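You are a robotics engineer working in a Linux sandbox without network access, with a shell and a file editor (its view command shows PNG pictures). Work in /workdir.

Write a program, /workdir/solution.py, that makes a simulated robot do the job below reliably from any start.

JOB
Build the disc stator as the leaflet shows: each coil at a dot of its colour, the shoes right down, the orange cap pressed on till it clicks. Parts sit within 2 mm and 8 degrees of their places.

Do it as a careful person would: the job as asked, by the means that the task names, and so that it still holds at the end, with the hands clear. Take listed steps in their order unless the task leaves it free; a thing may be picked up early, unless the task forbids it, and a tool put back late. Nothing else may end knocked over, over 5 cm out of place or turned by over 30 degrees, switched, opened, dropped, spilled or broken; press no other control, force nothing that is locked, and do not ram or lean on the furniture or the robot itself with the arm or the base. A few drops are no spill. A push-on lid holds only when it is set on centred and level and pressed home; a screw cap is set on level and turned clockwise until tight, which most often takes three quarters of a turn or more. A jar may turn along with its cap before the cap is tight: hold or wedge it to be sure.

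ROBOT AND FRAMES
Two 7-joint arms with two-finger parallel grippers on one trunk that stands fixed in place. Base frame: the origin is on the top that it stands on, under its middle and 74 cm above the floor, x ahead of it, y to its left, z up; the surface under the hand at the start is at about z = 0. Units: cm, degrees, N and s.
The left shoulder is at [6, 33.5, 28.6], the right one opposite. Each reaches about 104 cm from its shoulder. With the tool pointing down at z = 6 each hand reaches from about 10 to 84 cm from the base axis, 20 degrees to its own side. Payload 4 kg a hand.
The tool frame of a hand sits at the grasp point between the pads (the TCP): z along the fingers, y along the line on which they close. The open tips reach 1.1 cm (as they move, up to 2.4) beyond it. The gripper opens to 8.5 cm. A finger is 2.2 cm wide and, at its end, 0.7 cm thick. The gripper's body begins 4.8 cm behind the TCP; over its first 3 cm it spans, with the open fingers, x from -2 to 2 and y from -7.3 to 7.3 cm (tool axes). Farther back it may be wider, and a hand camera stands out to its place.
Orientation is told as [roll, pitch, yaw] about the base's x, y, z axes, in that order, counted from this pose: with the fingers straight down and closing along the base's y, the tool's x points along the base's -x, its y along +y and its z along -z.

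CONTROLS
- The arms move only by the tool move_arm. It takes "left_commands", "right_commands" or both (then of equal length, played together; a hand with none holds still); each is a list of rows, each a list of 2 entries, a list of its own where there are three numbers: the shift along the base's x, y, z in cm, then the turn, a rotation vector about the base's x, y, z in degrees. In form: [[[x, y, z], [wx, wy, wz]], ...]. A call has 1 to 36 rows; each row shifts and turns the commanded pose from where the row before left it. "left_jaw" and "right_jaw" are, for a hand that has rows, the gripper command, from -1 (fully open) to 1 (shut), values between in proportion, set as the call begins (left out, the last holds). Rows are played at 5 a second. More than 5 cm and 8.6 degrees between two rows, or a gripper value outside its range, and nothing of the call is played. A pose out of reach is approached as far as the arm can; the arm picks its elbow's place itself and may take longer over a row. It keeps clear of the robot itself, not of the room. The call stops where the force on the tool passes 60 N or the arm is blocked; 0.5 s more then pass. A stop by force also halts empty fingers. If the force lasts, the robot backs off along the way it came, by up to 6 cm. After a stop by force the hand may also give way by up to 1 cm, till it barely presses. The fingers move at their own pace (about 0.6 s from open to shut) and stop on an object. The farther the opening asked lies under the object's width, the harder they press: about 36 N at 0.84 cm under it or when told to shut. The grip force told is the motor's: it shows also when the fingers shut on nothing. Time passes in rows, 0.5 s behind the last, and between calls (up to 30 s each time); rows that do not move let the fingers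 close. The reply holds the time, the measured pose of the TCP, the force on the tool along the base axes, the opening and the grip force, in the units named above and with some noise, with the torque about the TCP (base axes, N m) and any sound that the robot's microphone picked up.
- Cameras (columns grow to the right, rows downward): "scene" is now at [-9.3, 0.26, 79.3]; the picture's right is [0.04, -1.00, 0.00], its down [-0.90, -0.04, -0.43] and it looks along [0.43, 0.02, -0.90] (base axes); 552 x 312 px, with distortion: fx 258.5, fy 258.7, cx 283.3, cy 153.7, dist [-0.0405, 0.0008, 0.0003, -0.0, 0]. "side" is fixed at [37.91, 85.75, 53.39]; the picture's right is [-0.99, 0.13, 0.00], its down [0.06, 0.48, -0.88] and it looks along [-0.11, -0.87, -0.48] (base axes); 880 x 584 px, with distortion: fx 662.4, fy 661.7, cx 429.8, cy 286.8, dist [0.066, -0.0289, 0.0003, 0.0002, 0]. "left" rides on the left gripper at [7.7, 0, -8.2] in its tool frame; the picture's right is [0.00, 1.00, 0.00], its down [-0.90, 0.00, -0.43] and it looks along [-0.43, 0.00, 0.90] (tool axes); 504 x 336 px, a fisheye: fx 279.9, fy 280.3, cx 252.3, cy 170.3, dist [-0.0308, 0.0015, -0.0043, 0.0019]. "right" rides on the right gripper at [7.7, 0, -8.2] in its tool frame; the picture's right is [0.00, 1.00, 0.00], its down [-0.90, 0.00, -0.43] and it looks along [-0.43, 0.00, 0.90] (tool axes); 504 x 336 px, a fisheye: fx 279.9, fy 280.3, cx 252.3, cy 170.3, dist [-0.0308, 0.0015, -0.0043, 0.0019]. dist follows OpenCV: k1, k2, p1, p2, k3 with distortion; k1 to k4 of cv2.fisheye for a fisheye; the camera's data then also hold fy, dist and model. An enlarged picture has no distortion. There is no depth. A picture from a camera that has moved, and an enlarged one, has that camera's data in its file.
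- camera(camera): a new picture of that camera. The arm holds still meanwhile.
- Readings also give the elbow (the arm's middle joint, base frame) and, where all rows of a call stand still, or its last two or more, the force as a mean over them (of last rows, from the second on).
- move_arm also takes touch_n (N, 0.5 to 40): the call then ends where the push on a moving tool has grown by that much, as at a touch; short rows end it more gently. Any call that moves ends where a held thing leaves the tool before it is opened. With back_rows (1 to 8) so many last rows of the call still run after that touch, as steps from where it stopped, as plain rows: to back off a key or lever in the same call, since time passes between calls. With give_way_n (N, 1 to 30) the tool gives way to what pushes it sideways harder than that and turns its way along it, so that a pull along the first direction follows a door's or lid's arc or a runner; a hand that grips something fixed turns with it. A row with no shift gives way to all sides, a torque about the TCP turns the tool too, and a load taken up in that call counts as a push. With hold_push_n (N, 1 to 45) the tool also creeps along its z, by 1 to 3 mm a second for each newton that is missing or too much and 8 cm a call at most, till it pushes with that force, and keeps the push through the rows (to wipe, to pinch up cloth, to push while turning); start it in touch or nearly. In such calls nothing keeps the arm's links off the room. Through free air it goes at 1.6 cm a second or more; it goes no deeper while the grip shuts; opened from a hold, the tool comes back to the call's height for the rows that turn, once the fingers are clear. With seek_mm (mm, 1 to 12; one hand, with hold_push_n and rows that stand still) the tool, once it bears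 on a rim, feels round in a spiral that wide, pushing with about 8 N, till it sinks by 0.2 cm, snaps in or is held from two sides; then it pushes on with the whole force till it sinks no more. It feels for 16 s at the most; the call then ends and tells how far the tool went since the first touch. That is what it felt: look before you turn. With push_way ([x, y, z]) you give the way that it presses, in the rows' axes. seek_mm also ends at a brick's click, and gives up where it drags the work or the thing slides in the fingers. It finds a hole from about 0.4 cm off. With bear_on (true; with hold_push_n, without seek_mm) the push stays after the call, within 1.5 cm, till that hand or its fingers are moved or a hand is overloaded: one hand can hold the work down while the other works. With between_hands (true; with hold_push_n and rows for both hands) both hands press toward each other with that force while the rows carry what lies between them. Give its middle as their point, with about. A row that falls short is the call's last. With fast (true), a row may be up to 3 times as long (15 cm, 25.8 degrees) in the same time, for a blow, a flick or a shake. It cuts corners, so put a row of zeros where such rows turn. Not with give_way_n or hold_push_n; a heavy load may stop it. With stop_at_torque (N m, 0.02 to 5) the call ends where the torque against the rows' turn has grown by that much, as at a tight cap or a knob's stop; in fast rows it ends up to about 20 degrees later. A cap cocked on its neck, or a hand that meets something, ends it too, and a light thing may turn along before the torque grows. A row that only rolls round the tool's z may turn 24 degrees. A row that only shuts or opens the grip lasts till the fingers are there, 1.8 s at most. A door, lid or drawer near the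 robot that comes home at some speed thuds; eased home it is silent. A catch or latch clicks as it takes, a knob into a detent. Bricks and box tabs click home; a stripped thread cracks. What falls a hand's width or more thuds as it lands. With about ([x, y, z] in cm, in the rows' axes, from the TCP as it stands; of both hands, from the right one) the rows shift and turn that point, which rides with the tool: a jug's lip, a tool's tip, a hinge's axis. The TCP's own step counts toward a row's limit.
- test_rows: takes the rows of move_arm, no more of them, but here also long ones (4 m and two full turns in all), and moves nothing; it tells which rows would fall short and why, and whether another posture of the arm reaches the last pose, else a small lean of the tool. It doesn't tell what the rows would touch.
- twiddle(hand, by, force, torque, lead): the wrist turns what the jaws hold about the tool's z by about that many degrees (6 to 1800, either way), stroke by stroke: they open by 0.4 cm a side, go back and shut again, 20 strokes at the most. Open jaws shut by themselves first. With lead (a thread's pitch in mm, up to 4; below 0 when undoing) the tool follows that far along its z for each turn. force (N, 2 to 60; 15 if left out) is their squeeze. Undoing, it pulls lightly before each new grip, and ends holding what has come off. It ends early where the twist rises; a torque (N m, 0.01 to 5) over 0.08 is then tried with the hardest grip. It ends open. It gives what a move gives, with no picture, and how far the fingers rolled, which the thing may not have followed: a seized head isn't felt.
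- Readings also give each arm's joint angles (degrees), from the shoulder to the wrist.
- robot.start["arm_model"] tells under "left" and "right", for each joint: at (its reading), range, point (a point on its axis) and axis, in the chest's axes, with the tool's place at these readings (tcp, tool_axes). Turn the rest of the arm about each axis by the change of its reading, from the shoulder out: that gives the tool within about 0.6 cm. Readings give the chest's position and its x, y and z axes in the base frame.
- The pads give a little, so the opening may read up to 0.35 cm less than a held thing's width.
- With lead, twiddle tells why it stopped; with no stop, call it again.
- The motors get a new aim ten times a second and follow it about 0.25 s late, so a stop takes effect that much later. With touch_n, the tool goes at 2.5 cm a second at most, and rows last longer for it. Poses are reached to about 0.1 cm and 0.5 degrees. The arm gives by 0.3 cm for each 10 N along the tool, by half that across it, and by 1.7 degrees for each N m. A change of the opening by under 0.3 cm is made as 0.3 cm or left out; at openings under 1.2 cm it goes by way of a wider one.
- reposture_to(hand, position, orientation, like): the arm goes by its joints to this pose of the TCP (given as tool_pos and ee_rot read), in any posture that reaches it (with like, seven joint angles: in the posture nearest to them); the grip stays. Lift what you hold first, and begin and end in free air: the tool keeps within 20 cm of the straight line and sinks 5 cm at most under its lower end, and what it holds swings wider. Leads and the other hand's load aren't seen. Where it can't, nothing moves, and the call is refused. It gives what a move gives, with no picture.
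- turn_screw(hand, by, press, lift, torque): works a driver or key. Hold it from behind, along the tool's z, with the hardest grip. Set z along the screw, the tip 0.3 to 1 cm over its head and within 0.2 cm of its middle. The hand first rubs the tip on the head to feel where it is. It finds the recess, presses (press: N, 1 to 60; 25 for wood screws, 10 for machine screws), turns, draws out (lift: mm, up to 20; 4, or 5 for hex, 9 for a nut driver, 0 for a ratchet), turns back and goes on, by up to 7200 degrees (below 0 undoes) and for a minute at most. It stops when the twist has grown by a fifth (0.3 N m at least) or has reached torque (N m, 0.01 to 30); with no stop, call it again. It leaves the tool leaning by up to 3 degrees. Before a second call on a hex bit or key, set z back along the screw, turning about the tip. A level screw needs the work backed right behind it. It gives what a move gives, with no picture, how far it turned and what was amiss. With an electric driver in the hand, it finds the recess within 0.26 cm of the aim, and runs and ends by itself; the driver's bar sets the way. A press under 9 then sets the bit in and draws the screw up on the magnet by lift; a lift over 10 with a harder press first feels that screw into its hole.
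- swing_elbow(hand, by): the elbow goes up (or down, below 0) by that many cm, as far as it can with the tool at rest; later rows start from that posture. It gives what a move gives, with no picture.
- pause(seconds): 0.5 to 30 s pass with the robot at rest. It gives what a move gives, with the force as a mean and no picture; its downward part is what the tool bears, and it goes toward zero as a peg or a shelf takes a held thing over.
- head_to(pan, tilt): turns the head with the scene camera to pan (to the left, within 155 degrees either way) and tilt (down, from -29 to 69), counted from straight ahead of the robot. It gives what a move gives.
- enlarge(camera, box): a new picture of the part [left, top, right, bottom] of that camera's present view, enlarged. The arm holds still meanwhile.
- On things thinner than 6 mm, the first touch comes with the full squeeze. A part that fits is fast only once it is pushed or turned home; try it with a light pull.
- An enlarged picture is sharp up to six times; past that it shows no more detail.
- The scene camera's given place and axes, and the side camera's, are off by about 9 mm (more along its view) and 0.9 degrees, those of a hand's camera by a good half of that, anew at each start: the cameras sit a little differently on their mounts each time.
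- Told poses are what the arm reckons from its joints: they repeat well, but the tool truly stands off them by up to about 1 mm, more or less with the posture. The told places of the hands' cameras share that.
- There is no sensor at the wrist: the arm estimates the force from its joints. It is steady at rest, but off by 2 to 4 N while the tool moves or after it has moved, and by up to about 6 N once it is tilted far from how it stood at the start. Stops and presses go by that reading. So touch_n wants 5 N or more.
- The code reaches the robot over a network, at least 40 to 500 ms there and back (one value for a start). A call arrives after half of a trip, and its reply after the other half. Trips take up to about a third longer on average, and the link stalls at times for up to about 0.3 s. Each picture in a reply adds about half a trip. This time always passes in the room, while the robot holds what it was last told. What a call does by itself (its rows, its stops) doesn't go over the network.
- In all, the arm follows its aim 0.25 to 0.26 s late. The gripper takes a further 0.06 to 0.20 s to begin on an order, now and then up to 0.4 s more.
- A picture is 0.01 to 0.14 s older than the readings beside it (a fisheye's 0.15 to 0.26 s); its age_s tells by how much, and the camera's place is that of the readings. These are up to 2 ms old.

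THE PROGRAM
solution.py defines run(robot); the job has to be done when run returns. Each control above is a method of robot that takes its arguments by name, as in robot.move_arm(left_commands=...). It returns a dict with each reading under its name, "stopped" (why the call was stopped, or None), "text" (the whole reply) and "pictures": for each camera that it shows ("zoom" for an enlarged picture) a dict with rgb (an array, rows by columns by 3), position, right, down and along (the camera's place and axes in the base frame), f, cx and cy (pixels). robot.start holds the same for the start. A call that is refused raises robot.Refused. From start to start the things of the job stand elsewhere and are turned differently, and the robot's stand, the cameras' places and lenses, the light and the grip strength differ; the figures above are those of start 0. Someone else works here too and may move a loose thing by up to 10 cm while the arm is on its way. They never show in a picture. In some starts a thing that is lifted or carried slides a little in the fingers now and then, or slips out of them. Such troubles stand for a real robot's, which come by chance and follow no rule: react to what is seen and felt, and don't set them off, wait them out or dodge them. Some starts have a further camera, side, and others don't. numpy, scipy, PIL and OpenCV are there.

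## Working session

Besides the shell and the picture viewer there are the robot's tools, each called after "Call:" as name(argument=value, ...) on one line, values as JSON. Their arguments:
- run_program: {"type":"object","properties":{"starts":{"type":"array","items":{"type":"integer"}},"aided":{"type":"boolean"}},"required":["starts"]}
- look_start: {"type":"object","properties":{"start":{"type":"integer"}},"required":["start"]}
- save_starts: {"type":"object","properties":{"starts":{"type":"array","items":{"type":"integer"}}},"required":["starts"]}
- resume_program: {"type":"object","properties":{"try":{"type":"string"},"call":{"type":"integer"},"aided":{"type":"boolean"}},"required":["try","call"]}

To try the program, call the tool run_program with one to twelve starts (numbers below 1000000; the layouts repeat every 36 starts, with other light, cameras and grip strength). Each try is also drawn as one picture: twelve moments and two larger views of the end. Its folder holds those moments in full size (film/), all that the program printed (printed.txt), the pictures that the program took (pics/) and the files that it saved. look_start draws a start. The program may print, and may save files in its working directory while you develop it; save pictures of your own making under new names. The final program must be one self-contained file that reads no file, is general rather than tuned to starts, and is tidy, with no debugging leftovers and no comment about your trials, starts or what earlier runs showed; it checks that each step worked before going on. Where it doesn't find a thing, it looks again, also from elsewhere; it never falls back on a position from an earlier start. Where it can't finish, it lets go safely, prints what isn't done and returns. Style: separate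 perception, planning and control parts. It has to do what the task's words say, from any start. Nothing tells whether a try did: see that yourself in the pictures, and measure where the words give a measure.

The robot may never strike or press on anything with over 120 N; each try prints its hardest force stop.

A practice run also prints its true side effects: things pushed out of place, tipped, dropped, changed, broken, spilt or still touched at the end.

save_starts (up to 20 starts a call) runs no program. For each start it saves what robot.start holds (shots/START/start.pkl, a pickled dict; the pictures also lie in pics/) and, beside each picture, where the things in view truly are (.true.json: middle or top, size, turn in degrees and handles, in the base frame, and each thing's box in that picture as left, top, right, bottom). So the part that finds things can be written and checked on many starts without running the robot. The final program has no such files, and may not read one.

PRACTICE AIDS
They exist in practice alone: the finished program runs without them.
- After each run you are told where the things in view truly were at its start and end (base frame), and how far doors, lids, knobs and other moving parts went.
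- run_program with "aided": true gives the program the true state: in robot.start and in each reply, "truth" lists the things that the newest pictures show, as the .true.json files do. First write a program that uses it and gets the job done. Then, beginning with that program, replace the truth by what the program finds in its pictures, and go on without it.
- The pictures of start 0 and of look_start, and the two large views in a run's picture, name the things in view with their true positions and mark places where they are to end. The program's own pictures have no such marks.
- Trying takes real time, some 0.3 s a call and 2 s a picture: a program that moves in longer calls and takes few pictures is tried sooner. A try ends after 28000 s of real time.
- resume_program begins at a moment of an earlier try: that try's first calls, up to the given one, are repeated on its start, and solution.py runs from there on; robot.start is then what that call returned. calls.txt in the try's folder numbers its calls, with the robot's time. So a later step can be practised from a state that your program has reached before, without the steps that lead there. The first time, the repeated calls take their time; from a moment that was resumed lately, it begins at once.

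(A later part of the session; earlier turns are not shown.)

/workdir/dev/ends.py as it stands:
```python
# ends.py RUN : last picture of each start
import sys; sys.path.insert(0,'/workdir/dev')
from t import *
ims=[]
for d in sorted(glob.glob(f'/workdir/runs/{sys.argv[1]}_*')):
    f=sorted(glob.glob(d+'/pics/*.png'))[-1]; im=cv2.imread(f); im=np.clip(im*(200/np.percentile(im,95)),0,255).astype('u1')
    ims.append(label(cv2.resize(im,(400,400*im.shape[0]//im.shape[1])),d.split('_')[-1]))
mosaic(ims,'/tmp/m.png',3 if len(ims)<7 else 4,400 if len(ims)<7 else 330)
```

Call:
run_program(starts=[241,243,244,246,249,251,216,217,218,228,233,236])

```text
start 241: the program ran to its end; ended at 810 s after 373 calls; force stops 0; side effects: none; picture: runs/022_start241/film.png
truly, at the start (base frame, cm): insulating disc middle [41.9, 36.4, 0.7], turned -68.0 degrees; red coil middle [11.7, 9.3, 1.1], turned 143.0 degrees; pole shoe middle [30.6, 50.0, 1.3], turned 0.0 degrees; yellow coil middle [15.2, 1.7, 1.1], turned 155.0 degrees; pole shoe middle [30.6, 44.5, 1.3], turned 0.0 degrees; blue coil middle [9.4, -18.6, 1.1], turned -130.0 degrees; pole shoe middle [30.6, 39.0, 1.3], turned 0.0 degrees; red coil middle [26.1, -1.3, 1.1], turned 52.0 degrees; pole shoe middle [40.8, 50.9, 0.9], turned -120.0 degrees; yellow coil middle [34.6, -4.3, 1.1], turned -102.0 degrees; pole shoe middle [24.6, 44.5, 1.3], turned 0.0 degrees; blue coil middle [33.3, 3.4, 1.1], turned 8.0 degrees; pole shoe middle [24.6, 39.0, 1.3], turned 0.0 degrees; connection ring middle [45.9, 17.7, 0.7], turned 62.0 degrees; lock cap middle [38.8, 2.8, 0.8], turned -116.0 degrees; leaflet middle [62.1, 15.9, 13.3], turned -88.0 degrees
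truly, at the end (base frame, cm): insulating disc middle [29.2, 16.9, 2.1], turned -90.0 degrees; red coil middle [29.2, 21.1, 2.8], turned 90.0 degrees; pole shoe middle [25.6, 14.9, 3.7], turned -149.0 degrees; yellow coil middle [25.6, 19.0, 2.8], turned 150.0 degrees; pole shoe middle [25.6, 19.0, 3.7], turned 149.0 degrees; blue coil middle [25.6, 14.8, 2.8], turned -151.0 degrees; pole shoe middle [29.2, 12.7, 3.7], turned -90.0 degrees; red coil middle [29.2, 12.7, 2.8], turned -90.0 degrees; pole shoe middle [32.8, 14.8, 3.7], turned -30.0 degrees; yellow coil middle [32.9, 14.8, 2.8], turned -31.0 degrees; pole shoe middle [29.2, 21.1, 3.7], turned 89.0 degrees; blue coil middle [32.9, 19.0, 2.8], turned 30.0 degrees; pole shoe middle [32.9, 19.0, 3.7], turned 30.0 degrees; connection ring middle [29.2, 16.9, 3.5], turned 92.0 degrees; lock cap middle [29.2, 16.9, 4.9], turned -86.0 degrees; rotor shaft middle [25.5, -89.3, 4.6], turned -90.0 degrees
Trying again: the insulating disc does not lie as it seemed to.
Trying again: the red coil slipped out of the fingers.
Trying again: the pole shoe slipped out of the fingers.
The stator is built.

start 243: the program ran to its end; ended at 763 s after 348 calls; force stops 0; side effects: none; picture: runs/022_start243/film.png
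truly, at the start (base frame, cm): insulating disc middle [40.0, 18.5, 0.7], turned -73.0 degrees; red coil middle [13.7, -4.1, 1.1], turned 139.0 degrees; pole shoe middle [33.8, 36.5, 1.0], turned -76.0 degrees; yellow coil middle [12.2, -18.1, 1.1], turned 94.0 degrees; pole shoe middle [30.6, 29.5, 1.3], turned 0.0 degrees; blue coil middle [17.5, -35.1, 1.1], turned 151.0 degrees; pole shoe middle [30.6, 24.0, 1.3], turned 0.0 degrees; red coil middle [36.5, -26.1, 1.1], turned 62.0 degrees; pole shoe middle [20.7, 46.0, 0.9], turned 103.0 degrees; yellow coil middle [34.6, -37.7, 1.1], turned -80.0 degrees; pole shoe middle [24.6, 29.5, 1.3], turned 0.0 degrees; blue coil middle [31.6, -14.5, 1.1], turned 79.0 degrees; pole shoe middle [24.6, 24.0, 1.3], turned 0.0 degrees; connection ring middle [42.6, -2.9, 0.7], turned 0.0 degrees; lock cap middle [47.6, -25.1, 0.8], turned -66.0 degrees; leaflet middle [61.2, 8.3, 13.3], turned -88.0 degrees
truly, at the end (base frame, cm): insulating disc middle [29.3, 2.0, 2.1], turned -90.0 degrees; red coil middle [29.3, 6.2, 2.8], turned 90.0 degrees; pole shoe middle [25.6, 4.1, 3.7], turned 149.0 degrees; yellow coil middle [32.9, -0.1, 2.8], turned -31.0 degrees; pole shoe middle [32.9, 4.1, 3.7], turned 31.0 degrees; blue coil middle [25.6, -0.1, 2.8], turned -150.0 degrees; pole shoe middle [29.3, 6.2, 3.7], turned 91.0 degrees; red coil middle [29.3, -2.2, 2.8], turned -90.0 degrees; pole shoe middle [25.6, -0.1, 3.7], turned -150.0 degrees; yellow coil middle [25.7, 4.1, 2.8], turned 150.0 degrees; pole shoe middle [32.9, -0.1, 3.7], turned -29.0 degrees; blue coil middle [32.9, 4.1, 2.8], turned 29.0 degrees; pole shoe middle [29.3, -2.2, 3.7], turned -90.0 degrees; connection ring middle [29.3, 2.0, 3.5], turned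 29.0 degrees; lock cap middle [29.3, 2.0, 4.9], turned -36.0 degrees
Trying again: the pole shoe is not where it was.
Trying again: the connection ring does not lie as it seemed to.
Trying again: the connection ring is not where it was.
The stator is built.

start 244: the program ran to its end; ended at 861 s after 371 calls; force stops 0; side effects: none; picture: runs/022_start244/film.png
truly, at the start (base frame, cm): insulating disc middle [40.0, 38.5, 0.7], turned -73.0 degrees; red coil middle [17.1, 7.6, 1.1], turned -169.0 degrees; pole shoe middle [30.6, 55.0, 1.3], turned 0.0 degrees; yellow coil middle [26.8, 0.9, 1.1], turned -179.0 degrees; pole shoe middle [30.6, 49.5, 1.3], turned 0.0 degrees; blue coil middle [31.3, -22.4, 1.1], turned -131.0 degrees; pole shoe middle [30.6, 44.0, 1.3], turned 0.0 degrees; red coil middle [26.8, -6.0, 1.1], turned 99.0 degrees; pole shoe middle [18.0, 67.4, 0.9], turned 79.0 degrees; yellow coil middle [34.2, -10.0, 1.1], turned -36.0 degrees; pole shoe middle [24.6, 49.5, 1.3], turned 0.0 degrees; blue coil middle [39.2, 10.1, 1.1], turned 25.0 degrees; pole shoe middle [24.6, 44.0, 1.3], turned 0.0 degrees; connection ring middle [49.1, -7.0, 0.7], turned 52.0 degrees; lock cap middle [39.4, -1.5, 0.8], turned -106.0 degrees; toothed stator yoke middle [29.2, 22.0, 3.0], turned -90.0 degrees
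truly, at the end (base frame, cm): insulating disc middle [29.3, 22.1, 2.1], turned -90.0 degrees; red coil middle [29.3, 17.9, 2.8], turned -91.0 degrees; pole shoe middle [32.9, 20.0, 3.7], turned -31.0 degrees; yellow coil middle [25.6, 24.2, 2.8], turned 150.0 degrees; pole shoe middle [32.9, 24.2, 3.7], turned 29.0 degrees; blue coil middle [25.6, 20.0, 2.8], turned -151.0 degrees; pole shoe middle [29.3, 26.3, 3.7], turned 89.0 degrees; red coil middle [29.3, 26.3, 2.8], turned 91.0 degrees; pole shoe middle [25.6, 24.2, 3.7], turned 150.0 degrees; yellow coil middle [32.9, 20.0, 2.8], turned -30.0 degrees; pole shoe middle [29.3, 17.9, 3.7], turned -89.0 degrees; blue coil middle [32.9, 24.2, 2.8], turned 30.0 degrees; pole shoe middle [25.6, 20.0, 3.7], turned -151.0 degrees; connection ring middle [29.2, 22.1, 3.5], turned 82.0 degrees; lock cap middle [29.3, 22.1, 4.9], turned -76.0 degrees; rotor shaft middle [25.5, -84.3, 4.6], turned -90.0 degrees
Trying again: the pole shoe is not where it was.
The stator is built.

start 246: the program ran to its end; ended at 721 s after 349 calls; force stops 0; side effects: none; picture: runs/022_start246/film.png
truly, at the start (base frame, cm): insulating disc middle [39.9, 38.4, 0.7], turned -77.0 degrees; red coil middle [13.6, 6.1, 1.1], turned 169.0 degrees; pole shoe middle [30.6, 55.0, 1.3], turned 0.0 degrees; yellow coil middle [25.7, 2.1, 1.1], turned 90.0 degrees; pole shoe middle [30.6, 49.5, 1.3], turned 0.0 degrees; blue coil middle [23.7, -7.3, 1.1], turned -176.0 degrees; pole shoe middle [30.6, 44.0, 1.3], turned 0.0 degrees; red coil middle [37.5, 4.8, 1.1], turned -20.0 degrees; pole shoe middle [16.2, 49.3, 0.9], turned 35.0 degrees; yellow coil middle [22.3, -17.5, 1.1], turned 86.0 degrees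; pole shoe middle [24.6, 49.5, 1.3], turned 0.0 degrees; blue coil middle [20.0, 6.2, 1.1], turned -17.0 degrees; pole shoe middle [24.6, 44.0, 1.3], turned 0.0 degrees; connection ring middle [43.7, 20.1, 0.7], turned 26.0 degrees; lock cap middle [43.1, 8.5, 0.8], turned -154.0 degrees; toothed stator yoke middle [29.2, 22.0, 3.0], turned -90.0 degrees
truly, at the end (base frame, cm): insulating disc middle [29.2, 22.0, 2.1], turned -90.0 degrees; red coil middle [29.2, 26.2, 2.8], turned 90.0 degrees; pole shoe middle [32.8, 19.8, 3.7], turned -31.0 degrees; yellow coil middle [25.6, 24.1, 2.8], turned 150.0 degrees; pole shoe middle [32.9, 24.0, 3.7], turned 29.0 degrees; blue coil middle [32.8, 24.0, 2.8], turned 28.0 degrees; pole shoe middle [25.6, 19.9, 3.7], turned -150.0 degrees; red coil middle [29.2, 17.8, 2.8], turned -90.0 degrees; pole shoe middle [25.6, 24.0, 3.7], turned 150.0 degrees; yellow coil middle [32.8, 19.8, 2.8], turned -31.0 degrees; pole shoe middle [29.2, 26.2, 3.7], turned 90.0 degrees; blue coil middle [25.6, 19.9, 2.8], turned -150.0 degrees; pole shoe middle [29.2, 17.7, 3.7], turned -90.0 degrees; connection ring middle [29.2, 22.0, 3.5], turned 56.0 degrees; lock cap middle [29.2, 21.9, 4.9], turned -125.0 degrees; rotor shaft middle [25.5, -84.3, 4.6], turned -90.0 degrees
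The stator is built.

start 249: the program ran to its end; ended at 735 s after 346 calls; force stops 0; side effects: none; picture: runs/022_start249/film.png
truly, at the start (base frame, cm): insulating disc middle [36.6, 6.5, 0.7], turned 16.0 degrees; red coil middle [64.7, -18.7, 1.1], turned 55.0 degrees; pole shoe middle [20.0, -4.4, 1.3], turned 90.0 degrees; yellow coil middle [67.9, -26.8, 1.1], turned -34.0 degrees; pole shoe middle [25.5, -4.4, 1.3], turned 90.0 degrees; blue coil middle [84.3, -16.5, 1.1], turned 39.0 degrees; pole shoe middle [31.0, -4.4, 1.3], turned 90.0 degrees; red coil middle [77.4, -15.3, 1.1], turned 62.0 degrees; pole shoe middle [19.4, -21.6, 0.9], turned 45.0 degrees; yellow coil middle [81.2, 9.3, 1.1], turned 5.0 degrees; pole shoe middle [25.5, -10.4, 1.3], turned 90.0 degrees; blue coil middle [70.7, -7.8, 1.1], turned -180.0 degrees; pole shoe middle [31.0, -10.4, 1.3], turned 90.0 degrees; connection ring middle [54.5, -21.3, 0.7], turned -177.0 degrees; lock cap middle [70.0, 0.2, 0.8], turned 4.0 degrees; leaflet middle [59.7, 26.5, 13.3], turned 3.0 degrees
truly, at the end (base frame, cm): insulating disc middle [53.1, -5.8, 2.1], turned 1.0 degrees; red coil middle [57.4, -5.7, 2.8], turned 1.0 degrees; pole shoe middle [51.1, -9.4, 3.7], turned -119.0 degrees; yellow coil middle [51.1, -9.4, 2.8], turned -119.0 degrees; pole shoe middle [48.9, -5.8, 3.7], turned 180.0 degrees; blue coil middle [51.0, -2.2, 2.8], turned 120.0 degrees; pole shoe middle [51.0, -2.2, 3.7], turned 121.0 degrees; red coil middle [48.9, -5.8, 2.8], turned -179.0 degrees; pole shoe middle [57.4, -5.7, 3.7], turned 0.0 degrees; yellow coil middle [55.2, -2.1, 2.8], turned 62.0 degrees; pole shoe middle [55.3, -9.3, 3.7], turned -58.0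 degrees; blue coil middle [55.3, -9.4, 2.8], turned -58.0 degrees; pole shoe middle [55.2, -2.0, 3.7], turned 61.0 degrees; connection ring middle [53.2, -5.8, 3.5], turned -176.0 degrees; lock cap middle [53.1, -5.7, 4.9], turned 25.0 degrees
The stator is built.

start 251: the program ran to its end; ended at 989 s after 410 calls; force stops 0; side effects: none; picture: runs/022_start251/film.png
truly, at the start (base frame, cm): insulating disc middle [35.0, 38.5, 0.7], turned -73.0 degrees; red coil middle [11.3, 11.9, 1.1], turned -35.0 degrees; pole shoe middle [32.9, 59.4, 0.9], turned 143.0 degrees; yellow coil middle [18.5, 6.8, 1.1], turned -107.0 degrees; pole shoe middle [25.6, 49.5, 1.3], turned 0.0 degrees; blue coil middle [7.0, -8.9, 1.1], turned 59.0 degrees; pole shoe middle [25.6, 44.0, 1.3], turned 0.0 degrees; red coil middle [21.0, -6.6, 1.1], turned 10.0 degrees; pole shoe middle [24.5, 63.7, 0.9], turned -75.0 degrees; yellow coil middle [35.9, -8.2, 1.1], turned 139.0 degrees; pole shoe middle [19.6, 49.5, 1.3], turned 0.0 degrees; blue coil middle [35.8, 9.7, 1.1], turned 66.0 degrees; pole shoe middle [19.6, 44.0, 1.3], turned 0.0 degrees; connection ring middle [23.5, -22.7, 0.7], turned 143.0 degrees; lock cap middle [31.2, 3.4, 0.8], turned -173.0 degrees; leaflet middle [54.8, 20.7, 13.3], turned -89.0 degrees
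truly, at the end (base frame, cm): insulating disc middle [24.1, 21.9, 2.1], turned -90.0 degrees; red coil middle [24.0, 17.8, 2.8], turned -91.0 degrees; pole shoe middle [27.7, 19.8, 3.7], turned -31.0 degrees; yellow coil middle [27.7, 19.8, 2.8], turned -29.0 degrees; pole shoe middle [24.0, 17.8, 3.7], turned -91.0 degrees; blue coil middle [20.4, 19.9, 2.8], turned -150.0 degrees; pole shoe middle [27.7, 24.0, 3.7], turned 29.0 degrees; red coil middle [24.1, 26.2, 2.8], turned 89.0 degrees; pole shoe middle [20.4, 19.9, 3.7], turned -150.0 degrees; yellow coil middle [20.4, 24.1, 2.8], turned 149.0 degrees; pole shoe middle [20.4, 24.1, 3.7], turned 148.0 degrees; blue coil middle [27.7, 24.0, 2.8], turned 30.0 degrees; pole shoe middle [24.1, 26.1, 3.7], turned 88.0 degrees; connection ring middle [24.0, 21.9, 3.5], turned 173.0 degrees; lock cap middle [24.1, 21.9, 4.9], turned -143.0 degrees; rotor shaft middle [20.5, -84.3, 4.6], turned -90.0 degrees
The stator is built.

start 216: the program ran to its end; ended at 797 s after 349 calls; force stops 0; side effects: none; picture: runs/022_start216/film.png
truly, at the start (base frame, cm): insulating disc middle [40.0, 18.5, 0.7], turned -73.0 degrees; red coil middle [12.6, -6.0, 1.1], turned 61.0 degrees; pole shoe middle [30.6, 35.0, 1.3], turned 0.0 degrees; yellow coil middle [29.8, -26.8, 1.1], turned 172.0 degrees; pole shoe middle [30.6, 29.5, 1.3], turned 0.0 degrees; blue coil middle [13.6, -26.5, 1.1], turned -112.0 degrees; pole shoe middle [30.6, 24.0, 1.3], turned 0.0 degrees; red coil middle [39.2, -27.4, 1.1], turned -29.0 degrees; pole shoe middle [15.7, 40.3, 0.9], turned -122.0 degrees; yellow coil middle [17.9, -39.6, 1.1], turned -53.0 degrees; pole shoe middle [24.6, 29.5, 1.3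], turned 0.0 degrees; blue coil middle [40.2, -16.6, 1.1], turned 161.0 degrees; pole shoe middle [24.6, 24.0, 1.3], turned 0.0 degrees; connection ring middle [42.9, 0.4, 0.7], turned -12.0 degrees; lock cap middle [50.4, -30.0, 0.8], turned -129.0 degrees; leaflet middle [59.3, 5.1, 13.3], turned -91.0 degrees
truly, at the end (base frame, cm): insulating disc middle [29.2, 2.1, 2.1], turned -90.0 degrees; red coil middle [29.3, 6.3, 2.8], turned 90.0 degrees; pole shoe middle [25.6, 0.0, 3.7], turned -150.0 degrees; yellow coil middle [32.8, 0.0, 2.8], turned -30.0 degrees; pole shoe middle [29.2, 6.3, 3.7], turned 90.0 degrees; blue coil middle [32.9, 4.1, 2.8], turned 29.0 degrees; pole shoe middle [32.9, 4.2, 3.7], turned 30.0 degrees; red coil middle [29.2, -2.1, 2.8], turned -90.0 degrees; pole shoe middle [25.6, 4.2, 3.7], turned 150.0 degrees; yellow coil middle [25.6, 4.2, 2.8], turned 150.0 degrees; pole shoe middle [32.9, 0.0, 3.7], turned -30.0 degrees; blue coil middle [25.6, 0.0, 2.8], turned -151.0 degrees; pole shoe middle [29.2, -2.1, 3.7], turned -90.0 degrees; connection ring middle [29.2, 2.1, 3.5], turned 21.0 degrees; lock cap middle [29.2, 2.1, 4.9], turned -92.0 degrees
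Trying again: the pole shoe is not where it was.
The stator is built.

start 217: the program ran to its end; ended at 859 s after 405 calls; force stops 0; side effects: none; picture: runs/022_start217/film.png
truly, at the start (base frame, cm): insulating disc middle [35.0, 33.5, 0.7], turned -73.0 degrees; red coil middle [10.2, -1.0, 1.1], turned 151.0 degrees; pole shoe middle [25.6, 50.0, 1.3], turned 0.0 degrees; yellow coil middle [12.1, -11.4, 1.1], turned 116.0 degrees; pole shoe middle [25.6, 44.5, 1.3], turned 0.0 degrees; blue coil middle [23.1, -16.7, 1.1], turned 8.0 degrees; pole shoe middle [25.6, 39.0, 1.3], turned 0.0 degrees; red coil middle [38.8, -2.2, 1.1], turned 105.0 degrees; pole shoe middle [12.2, 53.8, 0.9], turned 17.0 degrees; yellow coil middle [30.6, -7.6, 1.1], turned -121.0 degrees; pole shoe middle [19.6, 44.5, 1.3], turned 0.0 degrees; blue coil middle [16.8, 3.8, 1.1], turned -143.0 degrees; pole shoe middle [19.6, 39.0, 1.3], turned 0.0 degrees; connection ring middle [23.6, 1.9, 0.7], turned 95.0 degrees; lock cap middle [46.8, -13.9, 0.8], turned -142.0 degrees; leaflet middle [54.7, 14.5, 13.3], turned -87.0 degrees
truly, at the end (base frame, cm): insulating disc middle [24.2, 17.1, 2.1], turned -150.0 degrees; red coil middle [24.2, 21.3, 2.8], turned 90.0 degrees; pole shoe middle [27.9, 15.0, 3.7], turned -29.0 degrees; yellow coil middle [20.6, 19.2, 2.8], turned 150.0 degrees; pole shoe middle [24.3, 12.9, 3.7], turned -90.0 degrees; blue coil middle [27.9, 19.2, 2.8], turned 29.0 degrees; pole shoe middle [27.9, 19.2, 3.7], turned 29.0 degrees; red coil middle [24.2, 12.9, 2.8], turned -90.0 degrees; pole shoe middle [20.6, 19.2, 3.7], turned 149.0 degrees; yellow coil middle [27.9, 15.0, 2.8], turned -29.0 degrees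; pole shoe middle [20.6, 15.0, 3.7], turned -150.0 degrees; blue coil middle [20.6, 15.0, 2.8], turned -150.0 degrees; pole shoe middle [24.2, 21.3, 3.7], turned 90.0 degrees; connection ring middle [24.2, 17.1, 3.5], turned 133.0 degrees; lock cap middle [24.2, 17.1, 4.9], turned -112.0 degrees; rotor shaft middle [20.5, -89.3, 4.6], turned -90.0 degrees
Trying again: the insulating disc does not lie as it seemed to.
The stator is built.

start 218: the program ran to its end; ended at 1151 s after 443 calls; force stops 0; side effects: none; picture: runs/022_start218/film.png
truly, at the start (base frame, cm): insulating disc middle [35.0, 33.5, 0.7], turned -73.0 degrees; red coil middle [11.2, 5.0, 1.1], turned -111.0 degrees; pole shoe middle [35.3, 53.7, 0.9], turned -134.0 degrees; yellow coil middle [19.5, 0.0, 1.1], turned -64.0 degrees; pole shoe middle [25.6, 44.5, 1.3], turned 0.0 degrees; blue coil middle [19.5, -8.7, 1.1], turned 15.0 degrees; pole shoe middle [25.6, 39.0, 1.3], turned 0.0 degrees; red coil middle [36.4, -13.0, 1.1], turned -140.0 degrees; pole shoe middle [10.9, 53.0, 0.9], turned -137.0 degrees; yellow coil middle [26.3, -12.4, 1.1], turned 43.0 degrees; pole shoe middle [19.6, 44.5, 1.3], turned 0.0 degrees; blue coil middle [37.6, 1.5, 1.1], turned 79.0 degrees; pole shoe middle [19.6, 39.0, 1.3], turned 0.0 degrees; connection ring middle [12.9, -20.1, 0.7], turned 131.0 degrees; lock cap middle [51.9, -5.4, 0.8], turned -111.0 degrees; leaflet middle [55.9, 23.7, 13.3], turned -89.0 degrees
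truly, at the end (base frame, cm): insulating disc middle [24.1, 17.1, 2.1], turned -90.0 degrees; red coil middle [24.1, 21.3, 2.8], turned 90.0 degrees; pole shoe middle [27.8, 15.0, 3.7], turned -30.0 degrees; yellow coil middle [27.8, 14.9, 2.8], turned -28.0 degrees; pole shoe middle [20.5, 19.2, 3.7], turned 148.0 degrees; blue coil middle [20.5, 15.0, 2.8], turned -150.0 degrees; pole shoe middle [24.2, 12.8, 3.7], turned -90.0 degrees; red coil middle [24.1, 12.9, 2.8], turned -90.0 degrees; pole shoe middle [20.5, 15.0, 3.7], turned -150.0 degrees; yellow coil middle [20.5, 19.1, 2.8], turned 151.0 degrees; pole shoe middle [24.2, 21.3, 3.7], turned 90.0 degrees; blue coil middle [27.8, 19.1, 2.8], turned 29.0 degrees; pole shoe middle [27.8, 19.1, 3.7], turned 30.0 degrees; connection ring middle [24.2, 17.0, 3.5], turned -179.0 degrees; lock cap middle [24.1, 17.0, 4.9], turned -81.0 degrees; rotor shaft middle [20.5, -89.3, 4.6], turned -90.0 degrees
The stator is built.

start 228: the program ran to its end; ended at 862 s after 388 calls; force stops 0; side effects: none; picture: runs/022_start228/film.png
truly, at the start (base frame, cm): insulating disc middle [40.3, 38.4, 0.7], turned -76.0 degrees; red coil middle [15.9, 15.2, 1.1], turned -77.0 degrees; pole shoe middle [30.6, 55.0, 1.3], turned 0.0 degrees; yellow coil middle [9.1, 4.2, 1.1], turned 123.0 degrees; pole shoe middle [30.6, 49.5, 1.3], turned 0.0 degrees; blue coil middle [25.2, -9.8, 1.1], turned 92.0 degrees; pole shoe middle [30.6, 44.0, 1.3], turned 0.0 degrees; red coil middle [23.6, 5.7, 1.1], turned -49.0 degrees; pole shoe middle [24.5, 60.7, 1.1], turned -157.0 degrees; yellow coil middle [49.6, -9.4, 1.1], turned 9.0 degrees; pole shoe middle [24.6, 49.5, 1.3], turned 0.0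 degrees; blue coil middle [41.4, 8.1, 1.1], turned -122.0 degrees; pole shoe middle [24.6, 44.0, 1.3], turned 0.0 degrees; connection ring middle [44.7, 24.6, 0.7], turned 62.0 degrees; lock cap middle [38.6, -7.9, 0.8], turned 99.0 degrees; toothed stator yoke middle [29.2, 22.0, 3.0], turned -90.0 degrees
truly, at the end (base frame, cm): insulating disc middle [29.1, 22.0, 2.1], turned -90.0 degrees; red coil middle [29.2, 17.8, 2.8], turned -89.0 degrees; pole shoe middle [32.8, 19.9, 3.7], turned -30.0 degrees; yellow coil middle [25.5, 24.1, 2.8], turned 150.0 degrees; pole shoe middle [32.8, 24.1, 3.7], turned 31.0 degrees; blue coil middle [32.8, 24.1, 2.8], turned 29.0 degrees; pole shoe middle [29.2, 17.8, 3.7], turned -89.0 degrees; red coil middle [29.1, 26.2, 2.8], turned 90.0 degrees; pole shoe middle [25.5, 24.0, 3.7], turned 150.0 degrees; yellow coil middle [32.8, 19.9, 2.8], turned -28.0 degrees; pole shoe middle [29.1, 26.2, 3.7], turned 91.0 degrees; blue coil middle [25.5, 19.9, 2.8], turned -150.0 degrees; pole shoe middle [25.5, 19.9, 3.7], turned -150.0 degrees; connection ring middle [29.1, 22.0, 3.5], turned 96.0 degrees; lock cap middle [29.1, 22.0, 4.9], turned 133.0 degrees; rotor shaft middle [25.5, -84.3, 4.6], turned -90.0 degrees
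Trying again: the yellow coil slipped out of the fingers.
Trying again: the pole shoe is not where it was.
Trying again: the pole shoe is not where it was.
The stator is built.

start 233: the program ran to its end; ended at 895 s after 405 calls; force stops 0; side effects: none; picture: runs/022_start233/film.png
truly, at the start (base frame, cm): insulating disc middle [63.0, -4.9, 0.7], turned -168.0 degrees; red coil middle [37.4, 27.5, 1.1], turned 35.0 degrees; pole shoe middle [80.0, 4.4, 1.3], turned -90.0 degrees; yellow coil middle [26.6, 17.5, 1.1], turned -164.0 degrees; pole shoe middle [74.5, 4.4, 1.3], turned -90.0 degrees; blue coil middle [4.8, 8.8, 1.1], turned 60.0 degrees; pole shoe middle [69.0, 4.4, 1.3], turned -90.0 degrees; red coil middle [23.1, 9.9, 1.1], turned -110.0 degrees; pole shoe middle [73.3, 21.9, 0.9], turned 131.0 degrees; yellow coil middle [10.1, 0.5, 1.1], turned -64.0 degrees; pole shoe middle [74.5, 10.4, 1.3], turned -90.0 degrees; blue coil middle [35.4, 18.8, 1.1], turned 64.0 degrees; pole shoe middle [69.0, 10.4, 1.3], turned -90.0 degrees; connection ring middle [32.7, 7.2, 0.7], turned 165.0 degrees; lock cap middle [30.6, -10.5, 0.8], turned 4.0 degrees; leaflet middle [47.7, -25.4, 13.3], turned -180.0 degrees
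truly, at the end (base frame, cm): insulating disc middle [47.1, 5.9, 2.1], turned 180.0 degrees; red coil middle [51.3, 5.8, 2.8], turned -1.0 degrees; pole shoe middle [45.0, 2.2, 3.7], turned -120.0 degrees; yellow coil middle [45.0, 2.2, 2.8], turned -120.0 degrees; pole shoe middle [42.9, 5.8, 3.7], turned -180.0 degrees; blue coil middle [49.2, 2.2, 2.8], turned -60.0 degrees; pole shoe middle [49.2, 2.2, 3.7], turned -60.0 degrees; red coil middle [42.9, 5.9, 2.8], turned 180.0 degrees; pole shoe middle [49.2, 9.4, 3.7], turned 60.0 degrees; yellow coil middle [49.2, 9.5, 2.8], turned 60.0 degrees; pole shoe middle [45.0, 9.5, 3.7], turned 120.0 degrees; blue coil middle [45.0, 9.5, 2.8], turned 120.0 degrees; pole shoe middle [51.3, 5.8, 3.7], turned 0.0 degrees; connection ring middle [47.1, 5.8, 3.5], turned 156.0 degrees; lock cap middle [47.1, 5.8, 4.9], turned 6.0 degrees; wiring chart middle [14.0, -51.6, 13.3], turned 0.0 degrees
The stator is built.

start 236: the program ran to its end; ended at 1131 s after 459 calls; force stops 0; side effects: none; picture: runs/022_start236/film.png
truly, at the start (base frame, cm): insulating disc middle [35.0, 33.5, 0.7], turned -73.0 degrees; red coil middle [19.9, -9.1, 1.1], turned 74.0 degrees; pole shoe middle [25.6, 50.0, 1.3], turned 0.0 degrees; yellow coil middle [13.9, 0.9, 1.1], turned -99.0 degrees; pole shoe middle [25.6, 44.5, 1.3], turned 0.0 degrees; blue coil middle [13.3, -11.8, 1.1], turned 65.0 degrees; pole shoe middle [25.6, 39.0, 1.3], turned 0.0 degrees; red coil middle [29.7, -11.0, 1.1], turned -25.0 degrees; pole shoe middle [18.3, 56.3, 0.9], turned -84.0 degrees; yellow coil middle [20.9, -17.4, 1.1], turned -142.0 degrees; pole shoe middle [19.6, 44.5, 1.3], turned 0.0 degrees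; blue coil middle [24.2, -3.1, 1.1], turned -10.0 degrees; pole shoe middle [19.6, 39.0, 1.3], turned 0.0 degrees; connection ring middle [34.6, -3.4, 0.7], turned 118.0 degrees; lock cap middle [41.0, -12.0, 0.8], turned 122.0 degrees; leaflet middle [56.7, 17.6, 13.3], turned -92.0 degrees
truly, at the end (base frame, cm): insulating disc middle [24.1, 17.1, 2.1], turned -90.0 degrees; red coil middle [24.2, 21.3, 2.8], turned 90.0 degrees; pole shoe middle [27.8, 19.2, 3.7], turned 31.0 degrees; yellow coil middle [20.5, 19.1, 2.8], turned 150.0 degrees; pole shoe middle [27.8, 15.0, 3.7], turned -30.0 degrees; blue coil middle [20.5, 14.9, 2.8], turned -150.0 degrees; pole shoe middle [24.2, 12.8, 3.7], turned -90.0 degrees; red coil middle [24.2, 12.9, 2.8], turned -89.0 degrees; pole shoe middle [20.5, 14.9, 3.7], turned -150.0 degrees; yellow coil middle [27.8, 15.0, 2.8], turned -28.0 degrees; pole shoe middle [20.5, 19.1, 3.7], turned 149.0 degrees; blue coil middle [27.8, 19.2, 2.8], turned 31.0 degrees; pole shoe middle [24.1, 21.3, 3.7], turned 90.0 degrees; connection ring middle [24.1, 17.1, 3.5], turned 138.0 degrees; lock cap middle [24.2, 17.0, 4.9], turned 152.0 degrees; rotor shaft middle [20.5, -89.3, 4.6], turned -90.0 degrees
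Trying again: the pole shoe slipped out of the fingers.
The stator is built.
```

```bash
cd /workdir; python dev/ends.py 022; cp solution.py bak/solution_022.py; cp -r src bak/src_j
```

```text
(no output)
```

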